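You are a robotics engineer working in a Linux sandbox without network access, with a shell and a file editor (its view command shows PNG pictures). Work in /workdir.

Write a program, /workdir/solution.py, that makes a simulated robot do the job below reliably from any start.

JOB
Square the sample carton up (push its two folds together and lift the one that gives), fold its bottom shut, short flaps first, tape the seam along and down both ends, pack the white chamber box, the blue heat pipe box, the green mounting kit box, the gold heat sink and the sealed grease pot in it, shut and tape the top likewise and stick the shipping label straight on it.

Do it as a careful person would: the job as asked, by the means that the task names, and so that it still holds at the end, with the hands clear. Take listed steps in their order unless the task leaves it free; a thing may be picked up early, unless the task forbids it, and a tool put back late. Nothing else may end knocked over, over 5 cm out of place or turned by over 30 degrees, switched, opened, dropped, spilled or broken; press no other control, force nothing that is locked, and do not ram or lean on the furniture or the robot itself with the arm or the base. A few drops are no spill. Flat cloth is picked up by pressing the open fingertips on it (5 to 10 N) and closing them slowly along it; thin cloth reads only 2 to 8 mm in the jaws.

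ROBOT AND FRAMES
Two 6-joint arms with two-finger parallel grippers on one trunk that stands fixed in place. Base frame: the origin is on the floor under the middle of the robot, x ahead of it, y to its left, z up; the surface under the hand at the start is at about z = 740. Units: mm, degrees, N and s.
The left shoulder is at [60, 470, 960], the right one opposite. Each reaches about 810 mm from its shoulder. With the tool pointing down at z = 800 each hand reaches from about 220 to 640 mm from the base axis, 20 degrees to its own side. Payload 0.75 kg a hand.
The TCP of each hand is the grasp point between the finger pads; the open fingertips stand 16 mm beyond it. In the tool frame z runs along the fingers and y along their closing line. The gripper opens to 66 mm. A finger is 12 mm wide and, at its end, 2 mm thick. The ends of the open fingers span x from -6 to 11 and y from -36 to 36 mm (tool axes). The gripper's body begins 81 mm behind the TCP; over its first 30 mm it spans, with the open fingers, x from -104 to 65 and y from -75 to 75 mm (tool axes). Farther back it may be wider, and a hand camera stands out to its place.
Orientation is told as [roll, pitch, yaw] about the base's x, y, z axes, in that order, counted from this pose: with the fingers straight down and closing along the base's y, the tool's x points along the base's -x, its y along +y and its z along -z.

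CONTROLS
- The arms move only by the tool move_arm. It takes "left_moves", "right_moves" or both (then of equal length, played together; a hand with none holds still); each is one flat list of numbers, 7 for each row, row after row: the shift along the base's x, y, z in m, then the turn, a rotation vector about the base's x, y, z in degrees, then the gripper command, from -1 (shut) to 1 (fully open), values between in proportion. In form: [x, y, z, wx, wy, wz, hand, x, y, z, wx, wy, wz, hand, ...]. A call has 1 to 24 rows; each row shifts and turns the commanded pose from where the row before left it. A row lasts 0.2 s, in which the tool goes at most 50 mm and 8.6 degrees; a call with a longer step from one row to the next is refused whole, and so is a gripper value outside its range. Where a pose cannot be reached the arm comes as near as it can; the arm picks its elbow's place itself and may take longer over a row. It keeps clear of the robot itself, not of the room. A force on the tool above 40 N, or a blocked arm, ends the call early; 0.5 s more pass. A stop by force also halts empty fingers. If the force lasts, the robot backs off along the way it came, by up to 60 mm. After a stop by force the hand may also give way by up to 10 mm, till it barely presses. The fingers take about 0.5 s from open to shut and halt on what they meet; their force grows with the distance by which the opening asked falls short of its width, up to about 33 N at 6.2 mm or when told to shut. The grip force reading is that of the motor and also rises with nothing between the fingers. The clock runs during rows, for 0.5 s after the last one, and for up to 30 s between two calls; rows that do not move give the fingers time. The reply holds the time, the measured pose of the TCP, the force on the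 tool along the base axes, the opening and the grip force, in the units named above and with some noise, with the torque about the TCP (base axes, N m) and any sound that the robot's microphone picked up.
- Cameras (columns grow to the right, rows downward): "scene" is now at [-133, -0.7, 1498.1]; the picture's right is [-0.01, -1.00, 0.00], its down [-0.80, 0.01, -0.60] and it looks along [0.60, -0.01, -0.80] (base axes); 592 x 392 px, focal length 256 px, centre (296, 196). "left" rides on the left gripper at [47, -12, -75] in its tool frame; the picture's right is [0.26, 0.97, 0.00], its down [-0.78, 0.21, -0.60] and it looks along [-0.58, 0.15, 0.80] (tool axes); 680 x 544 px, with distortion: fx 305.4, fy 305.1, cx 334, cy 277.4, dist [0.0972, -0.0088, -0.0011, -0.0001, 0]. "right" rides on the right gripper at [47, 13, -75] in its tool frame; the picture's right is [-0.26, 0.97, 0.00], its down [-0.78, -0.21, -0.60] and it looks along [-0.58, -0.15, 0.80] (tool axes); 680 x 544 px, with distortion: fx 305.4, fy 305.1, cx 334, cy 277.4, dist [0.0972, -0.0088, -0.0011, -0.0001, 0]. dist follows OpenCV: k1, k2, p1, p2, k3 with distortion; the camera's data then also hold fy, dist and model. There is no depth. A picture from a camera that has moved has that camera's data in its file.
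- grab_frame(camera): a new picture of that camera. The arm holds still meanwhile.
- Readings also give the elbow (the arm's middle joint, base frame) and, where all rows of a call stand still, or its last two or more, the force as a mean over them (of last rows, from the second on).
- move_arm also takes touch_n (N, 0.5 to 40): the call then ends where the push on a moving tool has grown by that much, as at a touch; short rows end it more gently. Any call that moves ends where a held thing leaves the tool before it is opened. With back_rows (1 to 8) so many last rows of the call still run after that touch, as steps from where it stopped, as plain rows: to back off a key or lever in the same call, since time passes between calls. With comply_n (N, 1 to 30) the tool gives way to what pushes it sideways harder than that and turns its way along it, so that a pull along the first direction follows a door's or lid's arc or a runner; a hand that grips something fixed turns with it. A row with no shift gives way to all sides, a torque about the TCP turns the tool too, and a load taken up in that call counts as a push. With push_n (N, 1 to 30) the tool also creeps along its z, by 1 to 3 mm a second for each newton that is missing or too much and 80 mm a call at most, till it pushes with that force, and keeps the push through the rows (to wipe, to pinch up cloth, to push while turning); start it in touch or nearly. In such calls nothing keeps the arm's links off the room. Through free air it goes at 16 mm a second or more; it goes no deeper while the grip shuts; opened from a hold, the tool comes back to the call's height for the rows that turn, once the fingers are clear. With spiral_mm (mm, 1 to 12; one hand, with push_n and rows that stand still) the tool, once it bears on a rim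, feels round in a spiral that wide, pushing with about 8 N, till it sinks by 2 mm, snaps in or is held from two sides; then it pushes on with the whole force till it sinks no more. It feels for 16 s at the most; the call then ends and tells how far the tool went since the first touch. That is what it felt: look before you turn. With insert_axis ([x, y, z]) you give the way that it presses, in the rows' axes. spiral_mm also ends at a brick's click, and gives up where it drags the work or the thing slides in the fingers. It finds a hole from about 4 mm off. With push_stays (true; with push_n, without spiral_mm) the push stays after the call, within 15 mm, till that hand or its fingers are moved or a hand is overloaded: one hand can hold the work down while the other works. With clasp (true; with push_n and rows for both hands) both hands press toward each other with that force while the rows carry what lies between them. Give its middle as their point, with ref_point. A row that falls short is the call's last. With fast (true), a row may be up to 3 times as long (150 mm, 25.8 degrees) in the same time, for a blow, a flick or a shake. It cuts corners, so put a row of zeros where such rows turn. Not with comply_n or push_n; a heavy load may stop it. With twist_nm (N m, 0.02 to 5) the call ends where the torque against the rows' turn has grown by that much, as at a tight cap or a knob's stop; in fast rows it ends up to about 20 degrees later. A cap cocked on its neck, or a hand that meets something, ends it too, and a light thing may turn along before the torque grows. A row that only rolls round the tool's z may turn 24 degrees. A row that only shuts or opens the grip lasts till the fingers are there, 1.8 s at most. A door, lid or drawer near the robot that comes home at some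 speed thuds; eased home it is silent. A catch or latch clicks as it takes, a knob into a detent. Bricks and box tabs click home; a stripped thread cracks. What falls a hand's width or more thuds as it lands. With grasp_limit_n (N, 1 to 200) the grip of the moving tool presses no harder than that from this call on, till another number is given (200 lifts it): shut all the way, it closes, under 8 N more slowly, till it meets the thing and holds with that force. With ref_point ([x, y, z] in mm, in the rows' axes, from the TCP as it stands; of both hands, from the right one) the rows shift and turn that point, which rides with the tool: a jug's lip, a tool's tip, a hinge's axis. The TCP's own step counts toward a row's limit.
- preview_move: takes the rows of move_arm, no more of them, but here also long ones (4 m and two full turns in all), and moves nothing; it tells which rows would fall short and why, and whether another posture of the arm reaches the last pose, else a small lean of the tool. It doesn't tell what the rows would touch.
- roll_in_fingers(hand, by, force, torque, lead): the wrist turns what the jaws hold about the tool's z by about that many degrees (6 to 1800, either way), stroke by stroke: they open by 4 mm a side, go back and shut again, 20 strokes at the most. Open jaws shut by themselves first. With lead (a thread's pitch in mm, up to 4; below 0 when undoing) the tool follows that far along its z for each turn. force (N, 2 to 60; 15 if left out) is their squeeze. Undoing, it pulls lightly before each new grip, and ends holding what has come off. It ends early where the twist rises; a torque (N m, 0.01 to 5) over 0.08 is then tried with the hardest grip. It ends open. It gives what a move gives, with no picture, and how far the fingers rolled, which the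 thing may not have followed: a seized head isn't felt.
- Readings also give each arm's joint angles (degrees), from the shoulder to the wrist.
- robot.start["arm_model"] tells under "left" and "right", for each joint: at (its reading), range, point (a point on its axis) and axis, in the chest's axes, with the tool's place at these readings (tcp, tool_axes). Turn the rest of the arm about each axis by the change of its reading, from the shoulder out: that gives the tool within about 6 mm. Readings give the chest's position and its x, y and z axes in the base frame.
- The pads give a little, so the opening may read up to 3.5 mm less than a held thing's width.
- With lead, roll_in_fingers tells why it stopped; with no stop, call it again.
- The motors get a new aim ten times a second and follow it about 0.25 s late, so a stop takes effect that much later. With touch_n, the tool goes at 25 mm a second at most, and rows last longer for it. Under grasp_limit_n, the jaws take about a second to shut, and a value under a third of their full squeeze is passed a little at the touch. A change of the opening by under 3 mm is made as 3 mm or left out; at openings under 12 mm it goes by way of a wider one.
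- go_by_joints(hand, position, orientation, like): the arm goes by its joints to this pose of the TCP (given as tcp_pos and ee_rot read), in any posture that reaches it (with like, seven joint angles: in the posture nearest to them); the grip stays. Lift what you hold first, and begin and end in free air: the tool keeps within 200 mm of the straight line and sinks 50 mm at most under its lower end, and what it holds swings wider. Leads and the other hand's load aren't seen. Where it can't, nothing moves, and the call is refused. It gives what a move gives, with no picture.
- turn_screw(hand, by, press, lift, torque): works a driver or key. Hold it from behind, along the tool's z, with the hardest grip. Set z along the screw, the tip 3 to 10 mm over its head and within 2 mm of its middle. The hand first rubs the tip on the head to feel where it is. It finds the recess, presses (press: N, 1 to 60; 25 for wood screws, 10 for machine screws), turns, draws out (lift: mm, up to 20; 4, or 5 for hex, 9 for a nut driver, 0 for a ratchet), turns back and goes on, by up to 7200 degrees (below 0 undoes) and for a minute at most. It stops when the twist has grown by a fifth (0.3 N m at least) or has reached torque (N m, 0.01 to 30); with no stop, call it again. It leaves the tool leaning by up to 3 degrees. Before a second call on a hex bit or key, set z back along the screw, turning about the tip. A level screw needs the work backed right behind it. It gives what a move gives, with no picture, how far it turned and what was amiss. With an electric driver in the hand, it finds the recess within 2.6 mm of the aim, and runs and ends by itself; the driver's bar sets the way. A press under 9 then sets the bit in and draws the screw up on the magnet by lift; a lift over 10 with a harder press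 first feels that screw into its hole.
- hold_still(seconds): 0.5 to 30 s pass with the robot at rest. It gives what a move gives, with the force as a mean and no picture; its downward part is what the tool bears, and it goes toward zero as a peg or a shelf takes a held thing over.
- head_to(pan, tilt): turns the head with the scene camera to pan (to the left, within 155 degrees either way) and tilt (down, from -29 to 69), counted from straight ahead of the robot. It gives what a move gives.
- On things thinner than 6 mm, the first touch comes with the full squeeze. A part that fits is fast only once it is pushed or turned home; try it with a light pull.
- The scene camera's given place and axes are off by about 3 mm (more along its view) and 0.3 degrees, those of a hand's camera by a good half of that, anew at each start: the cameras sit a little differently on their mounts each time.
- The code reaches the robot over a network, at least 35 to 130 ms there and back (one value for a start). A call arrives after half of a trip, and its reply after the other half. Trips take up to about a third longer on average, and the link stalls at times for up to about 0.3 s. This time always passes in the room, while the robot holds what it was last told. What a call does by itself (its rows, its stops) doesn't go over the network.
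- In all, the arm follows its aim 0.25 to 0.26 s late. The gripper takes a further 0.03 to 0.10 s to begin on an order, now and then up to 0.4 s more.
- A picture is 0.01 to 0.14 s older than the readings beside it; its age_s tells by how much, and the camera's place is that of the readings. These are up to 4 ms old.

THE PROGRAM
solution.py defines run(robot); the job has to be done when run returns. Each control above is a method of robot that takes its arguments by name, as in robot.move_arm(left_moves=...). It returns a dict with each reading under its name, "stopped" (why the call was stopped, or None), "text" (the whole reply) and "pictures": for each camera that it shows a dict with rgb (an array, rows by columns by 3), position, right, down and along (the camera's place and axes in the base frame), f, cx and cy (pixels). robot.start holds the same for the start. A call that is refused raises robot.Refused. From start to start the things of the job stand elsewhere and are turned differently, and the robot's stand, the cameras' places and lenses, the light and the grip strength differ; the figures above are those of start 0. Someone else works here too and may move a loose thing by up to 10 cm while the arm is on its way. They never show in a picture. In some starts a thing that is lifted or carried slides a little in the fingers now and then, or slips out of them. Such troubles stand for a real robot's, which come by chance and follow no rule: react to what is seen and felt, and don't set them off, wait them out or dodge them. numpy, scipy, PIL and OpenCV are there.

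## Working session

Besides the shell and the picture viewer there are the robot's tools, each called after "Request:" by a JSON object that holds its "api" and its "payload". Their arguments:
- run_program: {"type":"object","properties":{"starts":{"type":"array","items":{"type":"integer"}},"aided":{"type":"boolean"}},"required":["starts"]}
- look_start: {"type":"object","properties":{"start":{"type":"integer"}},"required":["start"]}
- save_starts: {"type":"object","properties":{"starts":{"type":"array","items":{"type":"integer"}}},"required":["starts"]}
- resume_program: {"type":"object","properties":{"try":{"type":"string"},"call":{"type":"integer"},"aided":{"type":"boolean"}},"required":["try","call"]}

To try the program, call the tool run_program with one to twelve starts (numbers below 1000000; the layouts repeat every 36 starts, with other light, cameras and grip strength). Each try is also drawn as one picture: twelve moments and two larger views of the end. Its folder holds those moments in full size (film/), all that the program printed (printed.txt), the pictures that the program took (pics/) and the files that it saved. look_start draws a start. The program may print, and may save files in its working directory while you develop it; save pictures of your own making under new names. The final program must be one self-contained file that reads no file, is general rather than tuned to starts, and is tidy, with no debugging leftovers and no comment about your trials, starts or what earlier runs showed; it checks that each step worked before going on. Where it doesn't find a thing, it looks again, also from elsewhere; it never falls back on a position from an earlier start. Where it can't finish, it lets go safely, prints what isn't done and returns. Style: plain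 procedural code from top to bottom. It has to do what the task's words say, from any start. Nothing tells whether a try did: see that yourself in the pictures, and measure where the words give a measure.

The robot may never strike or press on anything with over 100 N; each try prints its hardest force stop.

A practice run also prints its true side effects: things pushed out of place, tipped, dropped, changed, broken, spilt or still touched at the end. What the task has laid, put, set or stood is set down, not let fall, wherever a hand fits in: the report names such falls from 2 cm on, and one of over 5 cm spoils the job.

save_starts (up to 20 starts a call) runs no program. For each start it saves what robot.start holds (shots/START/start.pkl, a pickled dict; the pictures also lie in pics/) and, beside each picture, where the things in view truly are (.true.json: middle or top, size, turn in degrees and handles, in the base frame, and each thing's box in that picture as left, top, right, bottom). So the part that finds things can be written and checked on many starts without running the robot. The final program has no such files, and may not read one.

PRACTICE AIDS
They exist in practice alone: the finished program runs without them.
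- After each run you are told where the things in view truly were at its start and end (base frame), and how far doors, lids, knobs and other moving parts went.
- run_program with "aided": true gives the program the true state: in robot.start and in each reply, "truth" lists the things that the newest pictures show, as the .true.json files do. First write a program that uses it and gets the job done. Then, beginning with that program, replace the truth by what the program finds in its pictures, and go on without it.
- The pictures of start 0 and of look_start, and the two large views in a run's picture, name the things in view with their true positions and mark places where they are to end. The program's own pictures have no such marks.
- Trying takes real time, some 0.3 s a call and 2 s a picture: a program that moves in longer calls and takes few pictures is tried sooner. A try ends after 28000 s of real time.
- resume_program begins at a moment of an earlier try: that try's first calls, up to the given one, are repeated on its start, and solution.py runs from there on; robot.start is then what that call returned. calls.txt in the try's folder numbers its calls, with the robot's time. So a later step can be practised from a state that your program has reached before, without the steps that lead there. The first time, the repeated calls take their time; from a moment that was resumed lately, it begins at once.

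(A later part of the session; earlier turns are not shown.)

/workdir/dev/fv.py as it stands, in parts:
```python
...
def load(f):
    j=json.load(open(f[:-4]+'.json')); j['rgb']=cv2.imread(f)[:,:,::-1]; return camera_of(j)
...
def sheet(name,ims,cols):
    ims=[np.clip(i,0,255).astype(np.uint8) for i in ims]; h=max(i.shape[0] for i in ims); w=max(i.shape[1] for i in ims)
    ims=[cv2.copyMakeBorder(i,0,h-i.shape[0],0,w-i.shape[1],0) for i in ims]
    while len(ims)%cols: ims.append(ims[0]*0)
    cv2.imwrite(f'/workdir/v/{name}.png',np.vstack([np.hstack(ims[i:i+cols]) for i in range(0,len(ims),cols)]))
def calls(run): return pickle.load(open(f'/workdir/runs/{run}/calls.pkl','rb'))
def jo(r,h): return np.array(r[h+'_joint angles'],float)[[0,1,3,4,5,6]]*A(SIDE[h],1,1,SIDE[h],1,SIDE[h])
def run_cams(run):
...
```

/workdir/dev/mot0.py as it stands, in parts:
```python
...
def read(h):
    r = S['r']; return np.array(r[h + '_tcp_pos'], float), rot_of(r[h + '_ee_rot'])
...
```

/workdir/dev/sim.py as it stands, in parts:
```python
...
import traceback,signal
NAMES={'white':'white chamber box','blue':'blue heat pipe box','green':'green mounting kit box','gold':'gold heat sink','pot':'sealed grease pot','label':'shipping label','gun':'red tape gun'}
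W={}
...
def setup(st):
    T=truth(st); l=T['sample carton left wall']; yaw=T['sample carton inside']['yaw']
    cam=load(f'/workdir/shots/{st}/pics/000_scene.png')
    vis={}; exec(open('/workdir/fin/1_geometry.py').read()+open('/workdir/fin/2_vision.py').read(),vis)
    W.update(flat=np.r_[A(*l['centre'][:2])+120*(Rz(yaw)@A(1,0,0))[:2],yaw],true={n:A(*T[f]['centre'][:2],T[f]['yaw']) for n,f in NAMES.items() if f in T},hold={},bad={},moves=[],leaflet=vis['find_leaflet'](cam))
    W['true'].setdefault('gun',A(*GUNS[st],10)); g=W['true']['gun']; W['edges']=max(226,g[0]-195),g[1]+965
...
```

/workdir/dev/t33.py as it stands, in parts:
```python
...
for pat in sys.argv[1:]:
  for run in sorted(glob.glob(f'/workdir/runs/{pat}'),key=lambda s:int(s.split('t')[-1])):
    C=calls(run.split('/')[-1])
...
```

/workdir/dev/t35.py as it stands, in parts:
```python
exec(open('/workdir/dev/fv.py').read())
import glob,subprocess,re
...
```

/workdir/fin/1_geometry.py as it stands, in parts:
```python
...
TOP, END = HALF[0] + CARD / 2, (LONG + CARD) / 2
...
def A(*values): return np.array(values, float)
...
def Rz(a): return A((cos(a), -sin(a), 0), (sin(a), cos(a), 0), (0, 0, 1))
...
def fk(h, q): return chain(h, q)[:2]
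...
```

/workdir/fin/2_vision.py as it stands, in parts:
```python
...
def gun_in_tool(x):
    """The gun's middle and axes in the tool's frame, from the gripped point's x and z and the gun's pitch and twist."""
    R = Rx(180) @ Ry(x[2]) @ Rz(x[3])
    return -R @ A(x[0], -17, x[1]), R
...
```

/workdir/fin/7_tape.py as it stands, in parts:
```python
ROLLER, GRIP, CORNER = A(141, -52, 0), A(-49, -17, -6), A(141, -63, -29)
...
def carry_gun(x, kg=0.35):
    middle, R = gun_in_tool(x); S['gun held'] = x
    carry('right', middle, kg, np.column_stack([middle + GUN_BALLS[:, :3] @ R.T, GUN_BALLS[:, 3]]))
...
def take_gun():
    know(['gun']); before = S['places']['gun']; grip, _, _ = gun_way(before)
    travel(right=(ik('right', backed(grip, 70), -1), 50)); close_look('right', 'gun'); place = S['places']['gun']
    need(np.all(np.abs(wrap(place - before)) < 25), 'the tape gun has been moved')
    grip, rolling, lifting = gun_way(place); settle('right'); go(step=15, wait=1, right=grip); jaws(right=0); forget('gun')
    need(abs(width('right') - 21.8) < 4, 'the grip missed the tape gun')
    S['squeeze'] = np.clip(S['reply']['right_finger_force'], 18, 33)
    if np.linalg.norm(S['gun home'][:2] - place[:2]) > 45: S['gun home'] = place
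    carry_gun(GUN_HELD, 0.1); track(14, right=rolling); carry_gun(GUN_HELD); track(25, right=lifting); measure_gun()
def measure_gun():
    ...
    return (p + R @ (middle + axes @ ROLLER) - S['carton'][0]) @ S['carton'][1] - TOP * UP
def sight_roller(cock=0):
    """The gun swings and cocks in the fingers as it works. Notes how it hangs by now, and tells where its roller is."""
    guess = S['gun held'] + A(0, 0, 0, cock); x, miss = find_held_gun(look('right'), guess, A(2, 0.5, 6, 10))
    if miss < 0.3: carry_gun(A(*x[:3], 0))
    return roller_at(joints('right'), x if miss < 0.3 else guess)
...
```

```bash
cd /workdir && cat fin/2_*.py fin/4_*.py
```

```text
SIZES = {'white': A(100, 56, 28), 'gold': A(70, 50, 30), 'green': A(70, 45, 30), 'pot': A(43, 43, 34), 'blue': A(170, 34, 26)}
AREA = (190, 770, -640, 620)
def camera_of(picture):
    """A camera's place and lens, with its picture and maps of how light and how brown it is."""
    u, _, v = np.linalg.svd(np.column_stack([picture['right'], picture['down'], picture['along']]).astype(float))
    rgb = np.asarray(picture['rgb'], np.float32); soft = cv2.GaussianBlur(rgb, (0, 0), 0.7); red, blue, light = soft[..., 0], soft[..., 2], soft.max(2)
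    grey = (light > 90) & (light < 248) & (red < 1.45 * blue) & (blue < 1.3 * red)
    warm = red - blue * (np.median(red[grey] / blue[grey]) if grey.sum() > 100 else 1.1)
    lens = A((picture['f'], 0, picture['cx']), (0, picture.get('fy', picture['f']), picture['cy']), (0, 0, 1))
    return dict(p=A(*picture['position']), R=u @ v, lens=lens, dist=A(*picture.get('dist', [0] * 5)), rgb=rgb, warm=warm, share=warm / (red + 12), light=light, dark=0.3 * np.percentile(light, 90), blind=[])
def project(cam, points):
    """The pixels at which points show; those behind the camera fall outside its picture."""
    c = (np.asarray(points, float) - cam['p']) @ cam['R']; z = np.maximum(c[..., 2], 1e-3); x, y = c[..., 0] / z, c[..., 1] / z
    k1, k2, p1, p2 = cam['dist'][:4]; r2 = np.minimum(x * x + y * y, 3.5); gain = 1 + k1 * r2 + k2 * r2 * r2
    bent = np.stack([x * gain + 2 * p1 * x * y + p2 * (r2 + 2 * x * x), y * gain + p1 * (r2 + 2 * y * y) + 2 * p2 * x * y], -1)
    return bent * cam['lens'].diagonal()[:2] + cam['lens'][:2, 2]
def rays(cam, pixels):
    flat = cv2.undistortPoints(np.asarray(pixels, float).reshape(-1, 1, 2), cam['lens'], cam['dist']).reshape(-1, 2)
    ways = np.column_stack([flat, np.ones(len(flat))]) @ cam['R'].T
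    return ways / np.linalg.norm(ways, axis=1, keepdims=True)
def sample(image, pixels):
    pixels = np.clip(pixels, -9, 9999).astype(np.float32)
    return cv2.remap(image, pixels[..., 0], pixels[..., 1], cv2.INTER_LINEAR)
def level_grid(z, box, cell):
    X, Y = np.meshgrid(np.arange(box[0], box[1], cell), np.arange(box[2], box[3], cell), indexing='ij')
    return np.stack([X, Y, np.full(X.shape, float(z))], -1)
def top_view(cam, image, z, box, cell):
    """The picture laid on the level plane at height z; rows run along x and columns along y."""
    return sample(image, project(cam, level_grid(z, box, cell)))
def balanced(cam):
    """The picture with the bare table's colour as (1, 1, 1)."""
    if 'even' not in cam:
        seen = top_view(cam, cam['rgb'], TABLE, (230, 680, -560, 440), 6).reshape(-1, 3); light = seen.max(1)
        bare = seen[(light > cam['dark']) & (light < 1.7 * seen.min(1))]
        cam['even'] = (cam['rgb'] + 0.5) / (np.median(bare, 0) if len(bare) > 20 else np.float32(150))
    return cam['even']
def edge_marks(boards, gap):
    """Points along the boards' edges: board, axis of the edge, and place in shares of the half sizes."""
    marks = []
    for i, (_, _, half) in enumerate(boards):
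        for k in np.flatnonzero(half > 5):
            n = max(2, int(2 * half[k] / gap))
            marks += [(i, k, *np.roll([(j + 0.5) / n * 2 - 1, a, b], k)) for a in (-1, 1) for b in (-1, 1) for j in range(n)]
    return np.array(marks)
def mark_points(boards, marks):
    middle, axes, half = (np.array(v) for v in zip(*boards)); i = marks[:, 0].astype(int)
    return middle[i] + np.einsum('nij,nj->ni', axes[i], half[i] * marks[:, 2:]), axes[i, :, marks[:, 1].astype(int)]
def outline(cam, boards, marks):
    """The marks that lie on the boards' outline in this picture, their pixels and the outward directions there."""
    points, along = mark_points(boards, marks); sight = points - cam['p']; far = np.linalg.norm(sight, axis=1); pixels = project(cam, points)
    keep = np.all((pixels > 3) & (pixels < A(*cam['light'].shape[::-1]) - 4), axis=1) & (sight @ cam['R'][:, 2] > 0.45 * far)
    points, along, sight, far, pixels, marks = (v[keep] for v in (points, along, sight, far, pixels, marks))
    out = np.cross(sight / far[:, None], along); size = np.linalg.norm(out, axis=1); out /= np.maximum(size, 1e-6)[:, None]
    hit = [np.isfinite(first_hit(boards, cam['p'], sight + out * by)) for by in (0.25, -0.25, 6, -6)]
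    out *= np.where(hit[0], -1, 1)[:, None]
    keep = (hit[0] != hit[1]) & np.where(hit[0], ~hit[3], ~hit[2]) & (size > 0.25)
    normal = (project(cam, points + along) - pixels)[:, ::-1] * A(1, -1); normal /= np.linalg.norm(normal, axis=1, keepdims=True) + 1e-9
    normal *= np.sign(((project(cam, points + out) - pixels) * normal).sum(1))[:, None]
    return marks[keep], pixels[keep], normal[keep]
def card_edges(cam, pixels, normal, reach):
    """Whether brown card ends within reach of each pixel, along its normal, and how far off."""
    steps = np.arange(-reach - 4, reach + 4.1, 0.5); at = pixels[:, None] + normal[:, None] * steps[:, None]
    warm, share, light = (map_coordinates(cam[k], [at[..., 1], at[..., 0]], order=1, cval=0) for k in ('warm', 'share', 'light'))
    i = np.arange(8, len(steps) - 8)
    inside = (share[:, i - 5] > 0.22) & (share[:, i - 8] > 0.22) & (warm[:, i - 5] > 12)
    outside = (share[:, i + 7] < np.minimum(0.25, 0.6 * share[:, i - 6])) & (light[:, i + 7] > cam['dark'])
    a, b, c = (warm[:, i + j - 2] - warm[:, i + j + 2] for j in (-1, 0, 1))
    score = np.where(inside & outside & (b >= a) & (b >= c), b * (1 - 0.3 * np.abs(steps[i]) / reach), 0)
    best = np.arange(len(pixels)), score.argmax(1)
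    return score[best] > 4, steps[i][best[1]] + 0.25 * (a - c)[best] / np.minimum((a - 2 * b + c)[best], -1e-6)
def fit_outline(scene, guess, spread, reaches, gap=14):
    """Fits x so that the outline of scene(x) = (cameras, boards) lies on the card's edge. Also tells what share of it does."""
    x = A(*guess); spread = A(*spread); marks = edge_marks(scene(x)[1], gap)
    def miss(x):
        cams, boards = scene(x)
        return np.concatenate([((project(cam, mark_points(boards, m)[0]) - at) * normal).sum(1) for cam, (m, at, normal) in zip(cams, found)])
    for reach in reaches:
        cams, boards = scene(x); found = []; shown = 0
        for cam in cams:
            m, pixels, normal = outline(cam, boards, marks)
            good, off = card_edges(cam, pixels, normal, reach) if len(m) else (np.zeros(0, bool), np.zeros(0))
            found.append((m[good], (pixels + normal * off[:, None])[good], normal[good]))
            shown += (map_coordinates(cam['light'], (pixels + 3.5 * normal).T[::-1], order=1) > cam['dark']).sum()
        error = miss(x)
        if len(error) < 12: return x, 0.0
        J = np.column_stack([(miss(x + d) - error) / 0.01 for d in np.diag(spread) * 0.01]); step = np.zeros(len(x)); soft = max(0.6, reach / 4)
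        for _ in range(6):
            weight = 1 / (1 + ((error + J @ step) / soft) ** 2) / (2 * soft) ** 2
            step = np.linalg.solve(J.T @ (J * weight[:, None]) + np.eye(len(x)), -J.T @ (weight * error) - (x - guess) / spread)
        x = x + step * spread
    return x, (np.abs(miss(x)) < 1.5).sum() / max(shown, 20)
def search_outline(cam, boards, shifts):
    """The shift that lays the boards' outline best round brown card: score, x, y."""
    marks, _, normal = outline(cam, boards, edge_marks(boards, 14)); pixels = project(cam, shifts[:, None] + mark_points(boards, marks)[0])
    card = np.where(cam['light'] < cam['dark'], 0.5, cam['share'] > 0.22).astype(np.float32)
    score = sum(np.sign(-by) * sample(card, pixels + by * normal) for by in (-5, -2, 2, 5)).mean(1) / 2 - np.linalg.norm(shifts, axis=1) / 2500
    return score.max(), *shifts[score.argmax(), :2]
def find_flat(cam):
    """Where the flat carton lies, as (x, y, yaw), or None."""
    card = np.where(cam['light'] < cam['dark'], 0, np.where((cam['share'] > 0.25) & (cam['share'] < 0.68), 1, -1)).astype(np.float32)
    box, cell = (-20, 800, -560, 400), 5; seen = top_view(cam, card, TABLE + 12, box, cell); best = (2200, None)
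    u, v = (np.indices((113, 113)) - 56) * cell
    for yaw in range(-140, -39, 3):
        along, across = np.abs(u * cos(yaw) + v * sin(yaw)), np.abs(v * cos(yaw) - u * sin(yaw))
        mask = 2 * ((along < 205) & (across < 137)) - 1 * ((along < 225) & (across < 157))
        score = cv2.filter2D(seen, -1, mask.astype(np.float32), borderType=cv2.BORDER_CONSTANT); i, j = np.unravel_index(score.argmax(), score.shape)
        if score[i, j] > best[0]: best = score[i, j], A(box[0] + i * cell, box[2] + j * cell, yaw)
    if best[1] is None: return None
    place, share = fit_outline(lambda x: ([cam], shape(lying(*x))), best[1], [20, 20, 5], [6, 4, 3])
    return place if share > 0.3 else None
def find_carton(cam, posture, near, angles, long, short):
    """Fits x, y, yaw, the walls' angle and the long flaps' folds, close to near. Also tells how well that fits."""
    shifts = level_grid(0, (-132, 133, -132, 133), 6).reshape(-1, 3); tried = []
    for angle in angles:
        for turn in range(-30, 31, 5):
            score, x, y = search_outline(cam, shape(posture(near[0], near[1], near[2] + turn, angle), (long, long), (short, short)), shifts)
            tried.append((score - abs(turn) / 600, near[0] + x, near[1] + y, near[2] + turn, angle, long, long))
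    spread = [10, 10, 4, 12 if posture is lying else 2] + [12 if long % 90 else 4] * 2
    return fit_outline(lambda x: ([cam], shape(posture(*x[:4]), x[4:], (short, short))), A(*max(tried)[1:]), spread, [6, 4, 3, 2], gap=9)
def find_leaflet(cam):
    """The leaning instruction board, told by its nine drawings of the carton: a list with its box, or an empty one."""
    drawings = A((153, 220), (51, 225), (-52, 229), (-151, 231), (153, 135), (52, 139), (-49, 129), (101, 50), (-100, 49))
    spots = np.vstack([middle + ring(0, 0, 0, 1)[::2, :2] * size for size in (A(14, 12), A(24, 20), A(52, 44)) for middle in drawings])
    weight = np.repeat(A(1.5, 1.5, -3), len(spots) // 3) / len(spots); even = balanced(cam)
    brown = np.clip((even[..., 0] - even[..., 2]) / (even[..., 0] + 0.1) / 0.2, 0, 1); feet = level_grid(TABLE, (560, 880, -240, 280), 6).reshape(-1, 3); best = (0.3, [])
    for yaw in range(-12, 13, 3):
        R = Rz(yaw) @ Ry(29); score = sample(brown, project(cam, feet[:, None] + spots @ R[:, 1:].T)) @ weight
        if score.max() > best[0]: best = score.max(), [(feet[score.argmax()] + 150 * R[:, 2], R, A(6, 214, 154))]
    return best[1]
def find_table(cam):
    """The x of the table's near edge, as far as it can be seen, and the y of its left edge."""
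    light = np.log(cam['light'] + 20)
    rise = np.median(np.diff(top_view(cam, light, TABLE, (190, 310, -600, 420), 4), axis=0), axis=1)
    drop = -np.median(np.diff(top_view(cam, light, TABLE, (290, 560, 340, 760), 4), axis=1), axis=0)
    near = np.flatnonzero(np.convolve(rise, np.ones(3), 'same') > 0.2)
    return 190.0 + 4 * near.max(initial=0), 342.0 + 4 * np.convolve(drop, np.ones(3), 'same').argmax()
def solid(name, x, y, yaw):
    """The box that a thing on the table fills; the label's is that of its feeder."""
    R = Rz(yaw)
    if name == 'gun': return A(x, y, TABLE + 29), R, A(154, 62, 29)
    if name == 'label': return A(x, y, TABLE + 38) + R @ A(0, 26, 0), R, A(60, 59, 38)
    return A(x, y, TABLE + SIZES[name][2] / 2), R, SIZES[name] / 2
def looks_of(name):
    """The height at which a thing is matched, and its convex parts that stand out: colour, points from there, weight."""
    if name == 'label': return 75, [('light', corners(A(38, 57, 0)), 1), ('shade', corners(A(60, 59, 37), (0, 26, -38)), 0.4)]
    if name == 'stuck label': return 0, [('bright', corners(A(38, 57, 0)), 1)]
    if name == 'gun':
        roll = np.vstack([ring(33, 8, z, 54) for z in (-23, 25)])
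        return 29, [('red', corners(A(64, 9.5, 14), (-89, -17, 0)), 1), ('red', ring(33, 8, 27, 35), 0.6), ('warm', roll, 0.5)]
    size = SIZES[name]
    if name == 'pot': return size[2], [('bright', corners(A(15.5, 9.5, 0)), 1), ('rim', ring(0, 0, 0, 21.5), 0.5)]
    if name == 'white': return size[2], [('white', corners(size * A(0.5, 0.5, 0)), 1)]
    return size[2], [(name, corners(size / 2, (0, 0, -size[2] / 2)), 1)]
def evidence(view, colour, cell, blur):
    """A map whose sum over a shape is the length of the shape's outline that bounds a patch of that colour."""
    r, g, b = view.transpose(2, 0, 1); light = view.max(2); square = np.ones((2 * int(1 + blur / cell) + 1,) * 2)
    shares = {'blue': b - np.maximum(r, g), 'green': g - np.maximum(r, b), 'gold': np.minimum(r, 1.5 * g) - 1.6 * b, 'red': r - 1.25 * np.maximum(g, b), 'warm': r - 1.2 * b}
    if colour in shares:
        field, soft, least = np.clip(shares[colour] / (light + 0.1) / 0.25, 0, 1), 0.25, 0.1
    elif colour in ('white', 'bright', 'rim'): field, soft, least = np.log(view.min(2) + 0.08), 0.05, 0.2
    else: field, soft, least = np.log(view.min(2) + 0.5) * (1 if colour == 'light' else -1), 0.12, 0
    if colour in SIZES: field = cv2.morphologyEx(field, cv2.MORPH_CLOSE, np.ones((2 * int((3 if colour == 'white' else 4) / cell) + 1,) * 2))
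    known = cv2.erode((cv2.medianBlur(light, 3) > least).astype(np.uint8), square)
    slope = np.array(np.gradient(cv2.GaussianBlur(field, (0, 0), blur / cell))) * 2.5 * blur / cell
    slope *= known / np.sqrt((slope ** 2).sum(0) + soft ** 2)
    return np.hypot(*slope) if colour == 'rim' else -np.gradient(slope[0], axis=0) - np.gradient(slope[1], axis=1)
def scores(cam, name, box, cell, yaws, hide, floor):
    """What share of a thing's outline one picture shows, for each yaw and each place in the box."""
    height, parts = looks_of(name); z = floor + height; eye = cam['p'] - A(box[0] + box[1], box[2] + box[3], 2 * z) / 2
    def seen(points, yaw): return (eye + (points @ Rz(yaw).T - eye) * eye[2] / (eye[2] - points[:, 2:]))[:, :2]
    if eye[2] < 45: return 0
    n = int((max(np.abs(seen(points, yaw)).max() for _, points, _ in parts for yaw in yaws) + 14) / cell)
    size = level_grid(z, box, cell).shape; wide = (box[0] - n * cell, box[0] + (size[0] + n - 0.5) * cell, box[2] - n * cell, box[2] + (size[1] + n - 0.5) * cell)
    view = top_view(cam, balanced(cam), z, wide, cell); coarse = level_grid(z, wide, 3 * cell)
    hidden = (first_hit([*hide, *cam['blind']], cam['p'], coarse.reshape(-1, 3) - cam['p']) < 1).reshape(coarse.shape[:2])
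    view[np.kron(hidden, np.ones((3, 3), bool))[:len(view), :view.shape[1]]] = 0
    if not view.any(): return 0
    blur = max(cell, 0.55 * np.linalg.norm(eye) / cam['lens'][0, 0], 1.2)
    maps = {colour: evidence(view, colour, cell, blur).astype(np.float32) for colour, _, _ in parts}; result = []
    for yaw in yaws:
        score = total = 0
        for colour, points, weight in parts:
            hull = cv2.convexHull((seen(points, yaw)[:, ::-1] / cell + n).astype(np.float32)); length = cv2.arcLength(hull, True)
            fine = np.zeros((4 * (2 * n + 1),) * 2, np.float32); hull = np.round((hull * 4 + 1.5) * 16).astype(np.int32)
            if colour == 'rim': cv2.polylines(fine, [hull], True, 1, shift=4); fine *= 16 * length / fine.sum()
            else: cv2.fillConvexPoly(fine, hull, 1, shift=4)
            mask = cv2.resize(fine, (2 * n + 1,) * 2, interpolation=cv2.INTER_AREA)
            score = score + weight * cv2.matchTemplate(maps[colour], mask, cv2.TM_CCORR); total += weight * length
        result.append(score / total)
    return np.array(result)
def locate(cams, name, hide, near=None, by=45, floor=TABLE):
    """(x, y, yaw) of a thing, anywhere on the table or close to near, and how much of it the pictures show together."""
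    def around(place, by): return place[0] - by, place[0] + by + 0.5, place[1] - by, place[1] + by + 0.5
    def peaks(box, cell, yaws, count=1):
        score = np.zeros((1, 1, 1)) + sum(np.maximum(scores(cam, name, box, cell, yaws, hide, floor) - 0.2, 0) for cam in cams) / 0.8; found = []
        for _ in range(count):
            k, i, j = np.unravel_index(score.argmax(), score.shape); found.append((A(box[0] + i * cell, box[2] + j * cell, yaws[k]), float(score.max())))
            score[:, max(i - 4, 0):i + 5, max(j - 4, 0):j + 5] = 0
        return [peak for peak in found if peak[1] >= 0.6 * found[0][1]]
    def refined(place):
        place, _ = peaks(around(place, 10), 2, yaws)[0] if name in SIZES else peaks(around(place, 20), 2, place[2] + np.arange(-12, 13, 3))[0]
        return peaks(around(place, 5), 1, place[2] + np.arange(-7, 8))[0]
    yaws = {'gun': np.arange(0, 360, 8), 'label': np.arange(-200, -9, 8), 'blue': np.arange(0, 180, 8)}.get(name, np.arange(0, 180, 12))
    rough = peaks(AREA if near is None else around(near, by), 3 if name in ('pot', 'white') else 4, yaws, 3 if name in SIZES else 1)
    return max((refined(place) for place, _ in rough), key=lambda fit: fit[1])
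def gun_in_tool(x):
    """The gun's middle and axes in the tool's frame, from the gripped point's x and z and the gun's pitch and twist."""
    R = Rx(180) @ Ry(x[2]) @ Rz(x[3])
    return -R @ A(x[0], -17, x[1]), R
def find_held_gun(cam, guess, spread):
    """Fits gun_in_tool so that handle and roll fill their red and orange in the hand's picture. Also tells the mean miss."""
    r, g, b = cv2.GaussianBlur(cam['rgb'], (0, 0), 1.5).transpose(2, 0, 1); rows, columns = np.indices(r.shape)
    tail = (rows > 330) & (columns > 290) & (columns < 490); head = (rows < 340) & (columns < 400)
    def patch(mask):
        if not mask.any(): return mask
        _, labels, stats, _ = cv2.connectedComponentsWithStats(cv2.morphologyEx((mask & (r > 0.5 * np.median(r[mask]))).astype(np.uint8), cv2.MORPH_OPEN, np.ones((9, 9))))
        return labels == 1 + np.append(stats[1:, cv2.CC_STAT_AREA], 0).argmax()
    def border(mask, beside): return mask & (cv2.dilate(beside.astype(np.uint8), np.ones((7, 7))) > 0) & (rows % 3 == 0) & (columns % 3 == 0)
    red, orange = patch(tail & (r - g - abs(g - b) > 14)), patch(head & (r > 3 * b + 15) & (g > 0.42 * r))
    left, below = np.cumsum(red, axis=1) == 0, np.cumsum(orange[::-1], axis=0)[::-1] == 0
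    groups = (border(red, ~red), border(orange, ~orange), border(left & (rows > 380), red) | border(below & (rows > 170), orange))
    if min(mask.sum() for mask in groups) < 10: return A(*guess), 99.0
    eye, axes = cam['mount']; depths = np.geomspace(25, 260, 110)[:, None, None]
    samples = [eye + depths * rays(dict(cam, R=axes), np.argwhere(mask)[:, ::-1]) for mask in groups]
    def gaps(points, x):
        middle, R = gun_in_tool(x); p = (points - middle) @ R
        handle = box_gap(p, [(A(-89.5, -17, 0), np.eye(3), A(60.5, 6.5, 12))]) - 4
        roll = np.maximum(np.hypot(p[..., 0] - 33, p[..., 1] - 8) - 54, np.abs(p[..., 2] - 1) - 24)
        return handle.min(0), roll.min(0)
    def miss(x):
        wrong = np.concatenate([gaps(samples[0], x)[0], gaps(samples[1], x)[1], -np.minimum(*gaps(samples[2], x))])
        wrong = np.maximum(wrong + 0.3, 0)
        return np.concatenate([wrong / (1 + wrong ** 2 * 4) ** 0.25, (x - guess) / spread])
    fit = min((least_squares(miss, guess + A(0, 0, pitch, 0), max_nfev=30) for pitch in (3, -8)), key=lambda fit: fit.cost)
    return fit.x, float(fit.fun[:-4].mean())
LOOKOUTS = (('left', (290, 350, 1060), (270, 340)), ('left', (450, 380, 1060), (490, 380)), ('left', (470, 130, 1060), (560, 100)), ('right', (470, -110, 1060), (580, -80)), ('right', (450, -370, 1060), (500, -400)), ('left', (320, 190, 1040), (290, 160)), ('left', (260, 450, 1000), (250, 460)), ('right', (350, -200, 1040), (350, -180)))
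def corrected(cam, offset, fix):
    """The camera at its true place, given the joints' offsets and the error of its mount."""
    p, R = cam['told']
    if cam['name'] in HANDS:
        tool, axes = fk(cam['name'], cam['q'] + offset); p, R = tool + axes @ cam['mount'][0], axes @ cam['mount'][1]
    return dict(cam, p=p + R @ fix[:3], R=R @ turn_by(fix[3:]))
def look(name):
    """A new picture, with the boxes of what hides the table in it."""
    cam = camera_of(S['robot'].grab_frame(camera=name)['pictures'][name])
    cam.update(name=name, told=(cam['p'], cam['R']), blind=grown(ROOM['robot'][:1], 6))
    cam['blind'] += [(cam['p'] + (middle - cam['p']) / 3, R, (half + 4) / 3) for middle, R, half in S['things']['leaflet']]
    for h in HANDS:
        if h == name:
            cam['q'] = read_joints(h); p, R = fk(h, cam['q']); cam['mount'] = R.T @ (cam['p'] - p), R.T @ cam['R']
            finger = [(A(2.5, width(h) / 2 + y, z), A(x, y + 1, half)) for x, y, z, half in ((8, 4, 6, 11), (10, 8, -18, 13), (14, 13, -46, 15), (18, 18, -72, 11))]
            cam['blind'] += placed([(middle * A(1, side, 1), np.eye(3), half) for middle, half in finger for side in (-1, 1)], *fk(h, joints(h)))
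        else:
            middles, radii = balls(h, joints(h)); cam['blind'] += [(middle, np.eye(3), np.full(3, 0.9 * radius)) for middle, radius in zip(middles[0], radii)]
    return corrected(cam, S['offset'].get(name), S['fix'][name])
def view_joints(h, eye, target, roll=0):
    """Joint angles that put the hand's camera near eye, with the target in the clear part of its picture, or None."""
    for _ in range(14):
        z = unit(target - eye); q = ik(h, (eye + 75 * z, frame(z, x=A(-1, 0, 0))), margin=0)
        if q is not None:
            q[5] = roll; R = fk(h, q)[1] @ Ry(20); q = ik(h, (eye - R @ A(47, 0, -75), R), margin=4)
        if q is not None and q[2] > 40 and q[4] > 15 and clearance(h, q, obstacles(), 66)[0] > 25: return q
        eye = eye + 15 * unit(shoulder(h) - eye) * A(1, 1, 0)
    return None
def view(h, eye, target, roll=0):
    """A list with the hand's picture of the target, or an empty one if it cannot get there."""
    q = view_joints(h, A(*eye), A(*target), roll)
    if q is None: return []
    park(other(h)); travel(**{h: (q, 66)}); jaws(wait=1, **{h: 66})
    return [look(h)]
def overview():
    """The scene camera's picture with both hands out of its way."""
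    park(*HANDS)
    return look('scene')
def calibrate(scene, flat):
    """Finds the joints' offsets and the errors of the cameras' mounts from many pictures of the flat carton."""
    middle = A(flat[0], flat[1], TABLE); cams = [scene]
    for h in HANDS:
        for x, y, z, roll in ((-20, -130, 340, 10), (-130, -110, 300, 70), (-20, -300, 260, 120), (110, -200, 290, -10), (-40, -220, 340, -80)):
            cams += view(h, np.clip(middle + A(x, y * SIDE[h], z), (270, -900, 0), (560, 900, 2000)), middle, roll * SIDE[h])
    def parts(x): return {'left': x[3:9], 'right': x[9:15]}, {'left': x[15:21], 'right': x[21:27], 'scene': x[27:33]}
    def world(x):
        offset, fix = parts(x)
        return [corrected(cam, offset.get(cam['name']), fix[cam['name']] + slack) for cam, slack in zip(cams, x[33:].reshape(-1, 6))], shape(lying(*x[:3]))
    spread = A(10, 10, 2, *[0.5, 0.5, 0.5, 1.5, 1.5, 1.5] * 2, *[0.6, 0.6, 1, 0.08, 0.08, 0.08] * 2, 3, 3, 5, 0.3, 0.3, 0.3, *[1, 1, 1, 0.12, 0.12, 0.12] * len(cams))
    x, share = fit_outline(world, np.append(flat, 0 * spread[3:]), spread, [45, 30, 20, 10, 5, 3, 3, 2, 2], gap=10)
    need(share > 0.5, 'the cameras do not agree on the flat carton')
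    offset, S['fix'] = parts(x)
    for h in HANDS: S['goal'][h] = S['goal'][h] + offset[h] - S['offset'][h]
    S['offset'] = offset; note_carton(lying(*x[:3]))
def note(name, place):
    S['places'][name] = A(*place); S['things'][name] = [solid(name, *place)]
def forget(name):
    S['places'].pop(name, None); S['things'].pop(name, None)
def note_carton(carton, long=(0, 0), short=(0, 0)):
    S['carton'] = carton; S['things']['carton'] = shape(carton, long, short)
def screens(name):
    """What else stands on the table, made high enough that nothing is sought on top of it."""
    low = [(middle, R, half + A(3, 3, 14)) for thing in S['places'] if thing != name for middle, R, half in S['things'][thing]]
    return low + grown(S['things']['carton'], 3) + [(S['carton'][0], Rz(yaw_of(S['carton'][1])), A(200, 134, 32))] * int(S['carton'][2] < 10)
def seek(names, cams, least=0):
    """Finds things anywhere on the table, with more and more pictures; the first few lookouts are always used."""
    missing = list(names)
    for name in names: forget(name)
    for n, (h, eye, target) in enumerate(LOOKOUTS):
        cams = cams + view(h, eye, (*target, TABLE))
        for name in list(missing) if n + 1 >= least else ():
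            place, score = locate(cams, name, screens(name))
            if score > {'white': 0.85, 'pot': 0.85, 'gun': 0.45}.get(name, 0.6): note(name, place); missing.remove(name)
        if not missing: return
    raise Trouble('not found: ' + ', '.join(missing))
def close_look(h, name):
    """Measures a thing anew with the hand that hovers over it; if it is not there any more it is forgotten."""
    place, score = locate([look(h)], name, screens(name), S['places'][name], 36)
    if score < {'gun': 0.18, 'label': 0.3}.get(name, 0.4): forget(name); raise Trouble(f'the {name} is not where it was')
    note(name, place)
def see_carton(posture, long=0, short=0, near=None):
    """Looks where the carton is now and how far its long flaps are folded, which it tells."""
    near = A(*S['carton'][0][:2], yaw_of(S['carton'][1])) if near is None else near
    angles = (2, 20, 40, 60, 90, 110) if posture is lying else (90,)
    for pan in (0, 8, -8, 0):
        if pan != S['pan']: S['reply'] = S['robot'].head_to(pan=pan, tilt=52); S['pan'] = pan
        scene = overview(); x, share = max((find_carton(scene, posture, near, angles, fold, short) for fold in np.atleast_1d(long)), key=lambda fit: fit[1])
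        if share > 0.55: break
    need(share > 0.55, 'the carton does not look as it should')
    note_carton(posture(*x[:3], max(x[3], 2)), x[4:], (short, short))
    return x[4:]
def survey():
    """Sets the cameras right and finds everything on the table."""
    scene = overview(); S['things']['leaflet'] = find_leaflet(scene); flat = find_flat(scene)
    for pan in (12, -12):
        if flat is None: S['reply'] = S['robot'].head_to(pan=pan, tilt=58); S['pan'] = pan; scene = look('scene'); flat = find_flat(scene)
    need(flat is not None, 'the flat carton was not found')
    note_carton(lying(*flat)); calibrate(scene, flat); before = S['carton'][0]; see_carton(lying)
    need(np.linalg.norm(S['carton'][0] - before) < 6, 'the carton was moved while the cameras were set')
    scene = look('scene'); S['things']['leaflet'] = find_leaflet(scene); S['near edge'], S['left edge'] = find_table(scene)
    seek(('gun', 'label', 'blue', 'green', 'white', 'gold', 'pot'), [scene], least=5)
    S['gun home'] = S['places']['gun']; x = max(345, S['near edge'] + 105)
    y = np.clip(S['places']['gun'][1] + 370, -120, 40); S['flat at'] = A(x + 5, y, -90); S['fold at'] = A(x + 5, max(y, 0), -90)
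    S['tape at'] = A(x, -50, -25); S['pack at'] = A(x - 5, 10, -25)
```

```bash
cd /workdir && cat > dev/t36.py <<'E'
exec(open('/workdir/dev/fv.py').read())
"""lateral error at each sight_roller: true = lag + gun centre err + pivot"""
rows={}
for pat in sys.argv[1:]:
  for run in sorted(glob.glob(f'/workdir/runs/{pat}'),key=lambda s:int(s.split('t')[-1])):
    C=calls(run.split('/')[-1]); out=[]; k=0
    for i,(name,kw,r,st,who) in enumerate(C):
        if name!='grab_frame': last=r; continue
        if 'measure_gun' in who: k=0; out.append('\n '+('T' if st['carton'][0][2]<800 else 'B'))
        if 'sight_roller' not in who: continue
        T={t['name']:t for t in r.get('truth',[])}; g=T.get('red tape gun'); c=T.get('sample carton'); cp,cR,_=st['carton']; k+=1
        if not g or k>6: continue
        held=C[i+1][3]['gun held']; m,G=gun_in_tool(held); q=jo(last,'right')+st['offset']['right']; tp,tR=fk('right',q); gR=tR@G
        u=cR.T@(A(*g['handles'][0])-g['centre']); rise=np.degrees(np.arctan2(u[2],-u[0]))+10.8; Gt=A((0,1,0),(0,0,-1),(-1,0,0))@Rz(90-rise)
        cc=min((A(*c['centre'])+j*86*cR[:,1] for j in (-1,1)),key=lambda v:np.linalg.norm(v-cp)) if c else cp
        p=cR.T@(A(*g['centre'])-cc)+Gt@ROLLER-A(0,1.5*u[1],TOP)
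        b=(cR.T@(tp+tR@(m+G@ROLLER)-cp))[1]; e=(cR.T@(g['centre']-(tp+tR@m)))[1]; ce=(cR.T@(cp-cc))[1]
        v=(p[1],b,p[1]-b,e,ce,p[1]-b-e-ce); out.append(f'{v[0]:.0f}={v[1]:.0f}+{v[3]:.0f}+{v[4]:.0f}+{v[5]:.0f}'.replace('+-','-'))
        if abs(v[0])<36: rows.setdefault((cp[2]<800,k),[]).append(v)
    if out: print(run[-11:].strip('/'),' | '.join(out))
for k,v in sorted(rows.items()): print(k,len(v),np.mean(v,0).round(1),np.std(v,0).round(1))
E
python3 dev/t36.py '038_start*'
python3 - <<'E'
exec(open('/workdir/dev/fv.py').read())
cs=[c for c in run_cams('038_start12')]; C=calls('038_start12'); who=[c[4] for c in C if c[0]=='grab_frame']
ims=[cv2.resize(c['rgb'][:,:,::-1],None,fx=.6,fy=.6) for c,w in zip(cs,who) if 'sight_roller' in w]
sheet('s',ims[:6],3)
E
```

```text
038_start1 
 B | 11=-4+13-1+4 | 16=3+12-1+3 | 22=6+11+3+3 | 19=5+9+3+2 | 20=5+8+3+5 | 11=-2+7+2+4 | 
 B | 10=-7+11+3+3 | 16=-0+11+2+2 | 24=6+10+5+3 | 20=4+8+5+2 | 9=-6+7+5+3 | 6=-8+7+4+4 | 
 B | 15=-1+12+2+2 | 17=-2+13+2+3 | 28=8+11+4+5 | 22=6+9+4+3 | 9=-6+8+3+4 | 9=-5+7+3+5
038_start8 
 B | 13=-4+9-0+7 | 16=-0+10-0+7 | 29=11+8+2+7 | 22=10+7+3+3 | 21=10+5+2+4 | -4=-10+2+2+1 | 
 B | 13=-4+7+5+4 | 17=1+7+4+6 | 26=14+4+6+2 | 20=11+4+6-0 | 17=7+2+6+2 | 3=-2+0+6-1 | 
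 B | 20=6+5+5+3 | 17=-1+6+5+7 | 30=12+6+7+5 | 23=11+4+7+1 | 17=4+3+7+3 | 1=-9+2+6+2
038_start11 
 B | -0=-7+2+3+1 | 16=43-7+3-23 | -29=-37+3+4+1 | -42=-48+3+5-2 | 20=13+1+4+1 | 6=1-0+4+1 | 
 B | -7=2-5+6-9 | -7=-11-0+6-2 | 24=21-2+8-3 | 20=18-1+8-5 | 16=8+0+8-0 | 2=-5+0+8-1 | 
 B | -4=-9-0+6-1 | 8=5-1+5-2 | 8=-2+2+7+1 | 9=0+3+7-1 | 10=-2+2+7+2 | 6=-2+1+6+1 | 
 T | 4=-3+2+3+3 | 6=5-1+3-1 | 27=28-1+3-2 | 25=30-1+3-6 | 10=4+1+3+2 | 0=4-2+3-5 | 
 T | 11=-3+4+4+6 | 21=17+1+4-1 | 10=-4+5+4+5 | 12=1+5+5+1 | 8=-7+6+4+5 | 7=-2+2+5+2
038_start12 
 B | -0=-5+5-1+1 | 8=5+5-1-2 | 4=-1+5+1-1 | 7=5+4+1-4 | 1=-2+4+1-2 | -1=-4+4+1-1 | 
 T | 7=7+2+0-2 | 9=0+4+1+4 | 4=4+2+1-3 | 5=7+3+1-5 | 5=6+1+1-4 | -7=-4+0+1-4
038_start16 
 B | 27=14+11+2+0 | 6=-7+11+2+0 | 19=5+9+4+1 | 11=3+5+4-1 | 0=-14+5+4+5 | -2=-13+4+4+4 | 
 T | 15=-3+14+0+3 | 18=5+12+0+1 | 5=-4+8+0+0 | -1=-4+5+0-2 | -2=-1-0+0-1 | -5=-8+1+0+1
038_start18 
 B | 7=-4+11-0-0 | 11=1+10-0+0 | 18=11+5+1+1 | 4=7-0+1-3 | -11=-9-5+1+2 | -9=-7-5+1+2 | 
 T | 8=-6+14-3+3 | 15=-1+13-3+6 | 16=8+7-2+2 | 9=4+4-2+3 | 4=0-1-2+6 | 1=-1-2-1+5 | 
 T | 3=-7+10-2+2 | 4=-6+10-1+1 | 12=9+4-1+0 | 7=6+1-1+0 | -2=-2-3-1+4 | -5=-5-3-0+3 | 
 T | 9=-4+12-0+1 | 10=5+9-0-3 | 12=11+3+0-2 | 2=2+1+0-1 | -7=-6-4+1+2 | -3=-3-4+1+3
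038_start19 
 B | 2=-2+3+0+0 | 9=16-2+0-6 | 25=27-1+3-4 | 20=19+2+3-4 | 17=17+2+3-4 | -5=11-3+2-15 | 
 B | 0=-6+3+2+1 | 13=-1+6+2+6 | 29=23+3+4-0 | 19=16+3+4-4 | 14=4+6+4-0 | 9=-0+5+4+0 | 
 B | 6=-4+4+4+2 | 21=0+7+3+11 | 27=19+3+4+1 | 19=12+5+4-2 | 11=1+6+4-0 | 7=-3+6+4+1
038_start21 
 B | -10=-12+2-0-0 | 1=2+2-0-2 | 15=9+2+2+1 | 6=3+1+3-1 | 0=-4-1+3+1 | -11=-10-3+3-1 | 
 T | -6=-13+5-0+2 | 14=9+4-0+2 | 9=2+5-0+3 | 14=4+5-0+5 | 3=-3+3-0+4 | 5=-1+2-0+4
038_start27 
 B | 2=-16+7+4+7 | 14=39-7+3-22 | -20=-39+7+6+7 | 5=-4+3+6+1 | 2=-12+4+6+4 | 2=-9+2+6+3 | 
 T | 12=-8+10+2+9 | 17=5+5+3+5 | 13=-2+6+3+7 | 19=4+7+3+5 | 8=-8+7+3+6 | 1=-8+5+3+2
038_start31 
 B | 14=-3+10+1+6 | 18=6+8+1+3 | 20=5+8+4+3 | 23=11+7+4+1 | 23=5+10+4+4 | 3=-11+8+4+1 | 
 B | 146=31+53+4+59 | 124=18+48+4+54 | 114=-1+48+7+61 | 
 B | 12=-8+10+5+6 | 22=6+7+5+4 | 24=9+7+6+2 | 21=8+6+6+1 | 20=2+9+7+3 | 3=-14+9+5+3
(np.False_, 1) 19 [ 6.8 -3.8 10.6  6.3  2.4  1.9] [9.1 6.3 7.  4.7 2.4 3.6]
(np.False_, 2) 19 [12.5  5.5  7.   5.2  2.2 -0.3] [ 6.9 13.4 13.5  5.9  2.2  8.5]
(np.False_, 3) 19 [16.9  5.5 11.4  5.3  4.3  1.8] [15.8 16.7  6.1  3.6  2.   2.9]
(np.False_, 4) 18 [16.1  8.   8.1  4.4  4.4 -0.7] [6.7 6.  5.6 3.  2.  2.5]
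(np.False_, 5) 19 [11.4  1.1 10.3  4.   4.4  1.9] [8.9 8.  5.5 3.4 2.  2.5]
(np.False_, 6) 19 [ 1.8 -5.5  7.3  2.8  3.9  0.6] [5.8 5.8 7.4 3.9 1.8 4.2]
(np.True_, 1) 9 [ 7.1 -4.2 11.4  8.   0.3  3.1] [5.8 5.1 5.8 4.6 2.1 2.8]
(np.True_, 2) 9 [12.9  4.3  8.6  6.4  0.6  1.6] [5.5 6.1 4.6 4.5 2.  2.7]
(np.True_, 3) 9 [12.   5.7  6.3  4.4  0.8  1.1] [6.6 9.5 5.5 2.8 1.7 3.1]
(np.True_, 4) 9 [10.3  6.1  4.2  3.2  0.9 -0. ] [7.6 8.8 6.  2.5 1.9 3.7]
(np.True_, 5) 9 [ 2.9 -1.8  4.7  1.2  1.   2.6] [5.4 4.6 6.3 3.4 1.8 3.2]
(np.True_, 6) 9 [-0.7 -3.1  2.5 -0.1  1.2  1.4] [4.5 3.5 4.6 2.6 1.7 3.3]
```

View /workdir/v/s.png

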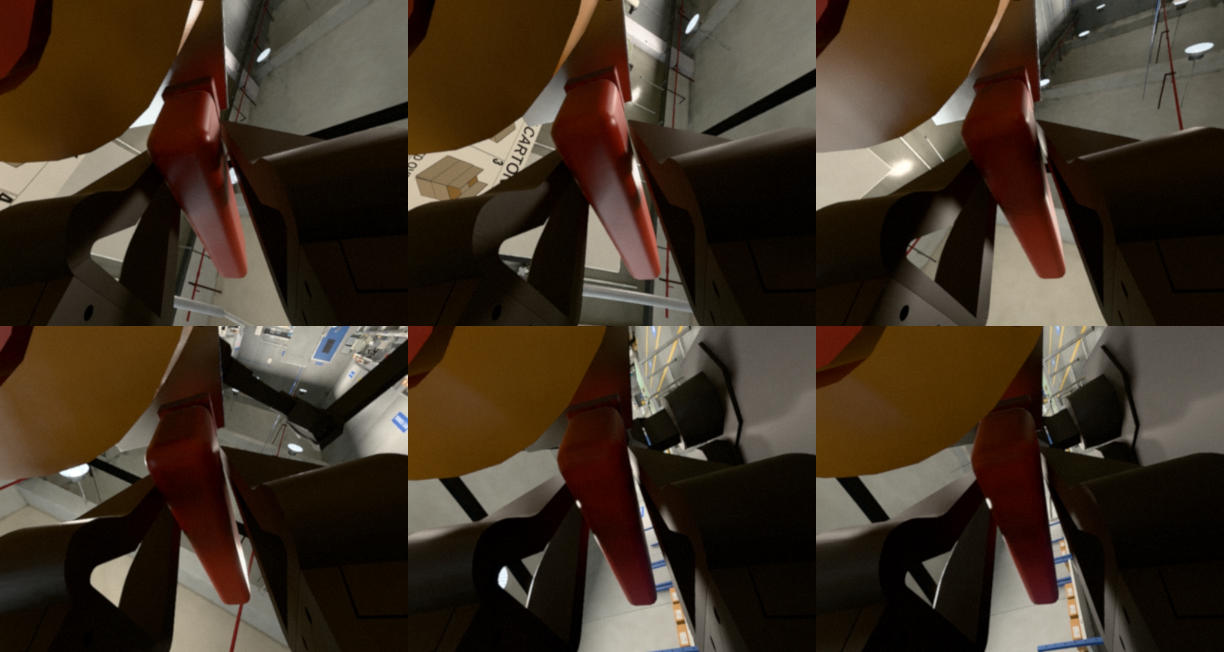

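```bash
cd /workdir && python3 - <<'E'
import glob,pickle,os,json
for d in sorted(glob.glob('runs/0[12][0-9]_start*')+glob.glob('runs/03[0-5]_start*')):
    f=d+'/calls.pkl'
    if not os.path.exists(f): continue
    try: C=pickle.load(open(f,'rb'))
    except Exception as e: continue
    n=[c[1].get('camera') for c in C if c[0]=='grab_frame' and len(c)>3 and isinstance(c[3],dict) and c[3].get('gun held') is not None and c[1].get('camera')!='right']
    if n: print(d,n)
E
ls runs/038_start12/film runs/038_start19/film | head -40 | tr '\n' ' '; ls runs | tr '\n' ' ' | cut -c1-1500
```

```text
runs/035_start13 ['scene']
runs/038_start12/film: 00_0s.png 01_60s.png 02_129s.png 03_205s.png 04_314s.png 05_394s.png 06_517s.png 07_677s.png 08_757s.png 09_886s.png 10_904s.png 11_991s.png  runs/038_start19/film: 00_0s.png 01_44s.png 02_96s.png 03_141s.png 04_193s.png 05_260s.png 06_381s.png 07_436s.png 08_521s.png 09_590s.png 10_700s.png 11_754s.png 002_start1 004_start0 005_start0 005_start5 006_start0 006_start1 006_start5 007_start0 007_start1 007_start108 007_start36 007_start5 007_start72 008_start0 009_start0 009_start108 009_start36 009_start72 010_start0 010_start108 010_start36 010_start72 011_start0 011_start108 011_start36 011_start72 012_start0 012_start108 012_start36 012_start72 013_start0 013_start108 013_start36 013_start72 014_start108 015_start108 016_start108 017_start108 018_start108 019_start108 020_start108 021_start108 022_start108 023_start108 024_start108 025_start0 025_start36 025_start72 026_start108 027_start0 027_start13 027_start15 027_start3 027_start8 027_start9 028_start3 029_start3 030_start0 030_start1 030_start13 030_start15 030_start2 030_start22 030_start3 030_start4 030_start5 030_start6 030_start8 030_start9 031_start0 032_start0 033_start0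 033_start1 033_start13 033_start15 033_start2 033_start22 033_start24 033_start26 033_start5 033_start6 033_start8 033_start9 034_start0 034_start1 034_start13 034_start22 034_start26 034_start9 035_start13 036_start0 036_start1 036_start10 036_start12 036_start13 036_start14 036_start17 036_start20 036_start27 036_start31 036_start7 036_start8 037_start13 038_start1 038_start11 038_start12 038_start13 038_start16 038_start18 038_start19 038_start21 038_start23 038_start27 038_start31 038_start8 
```

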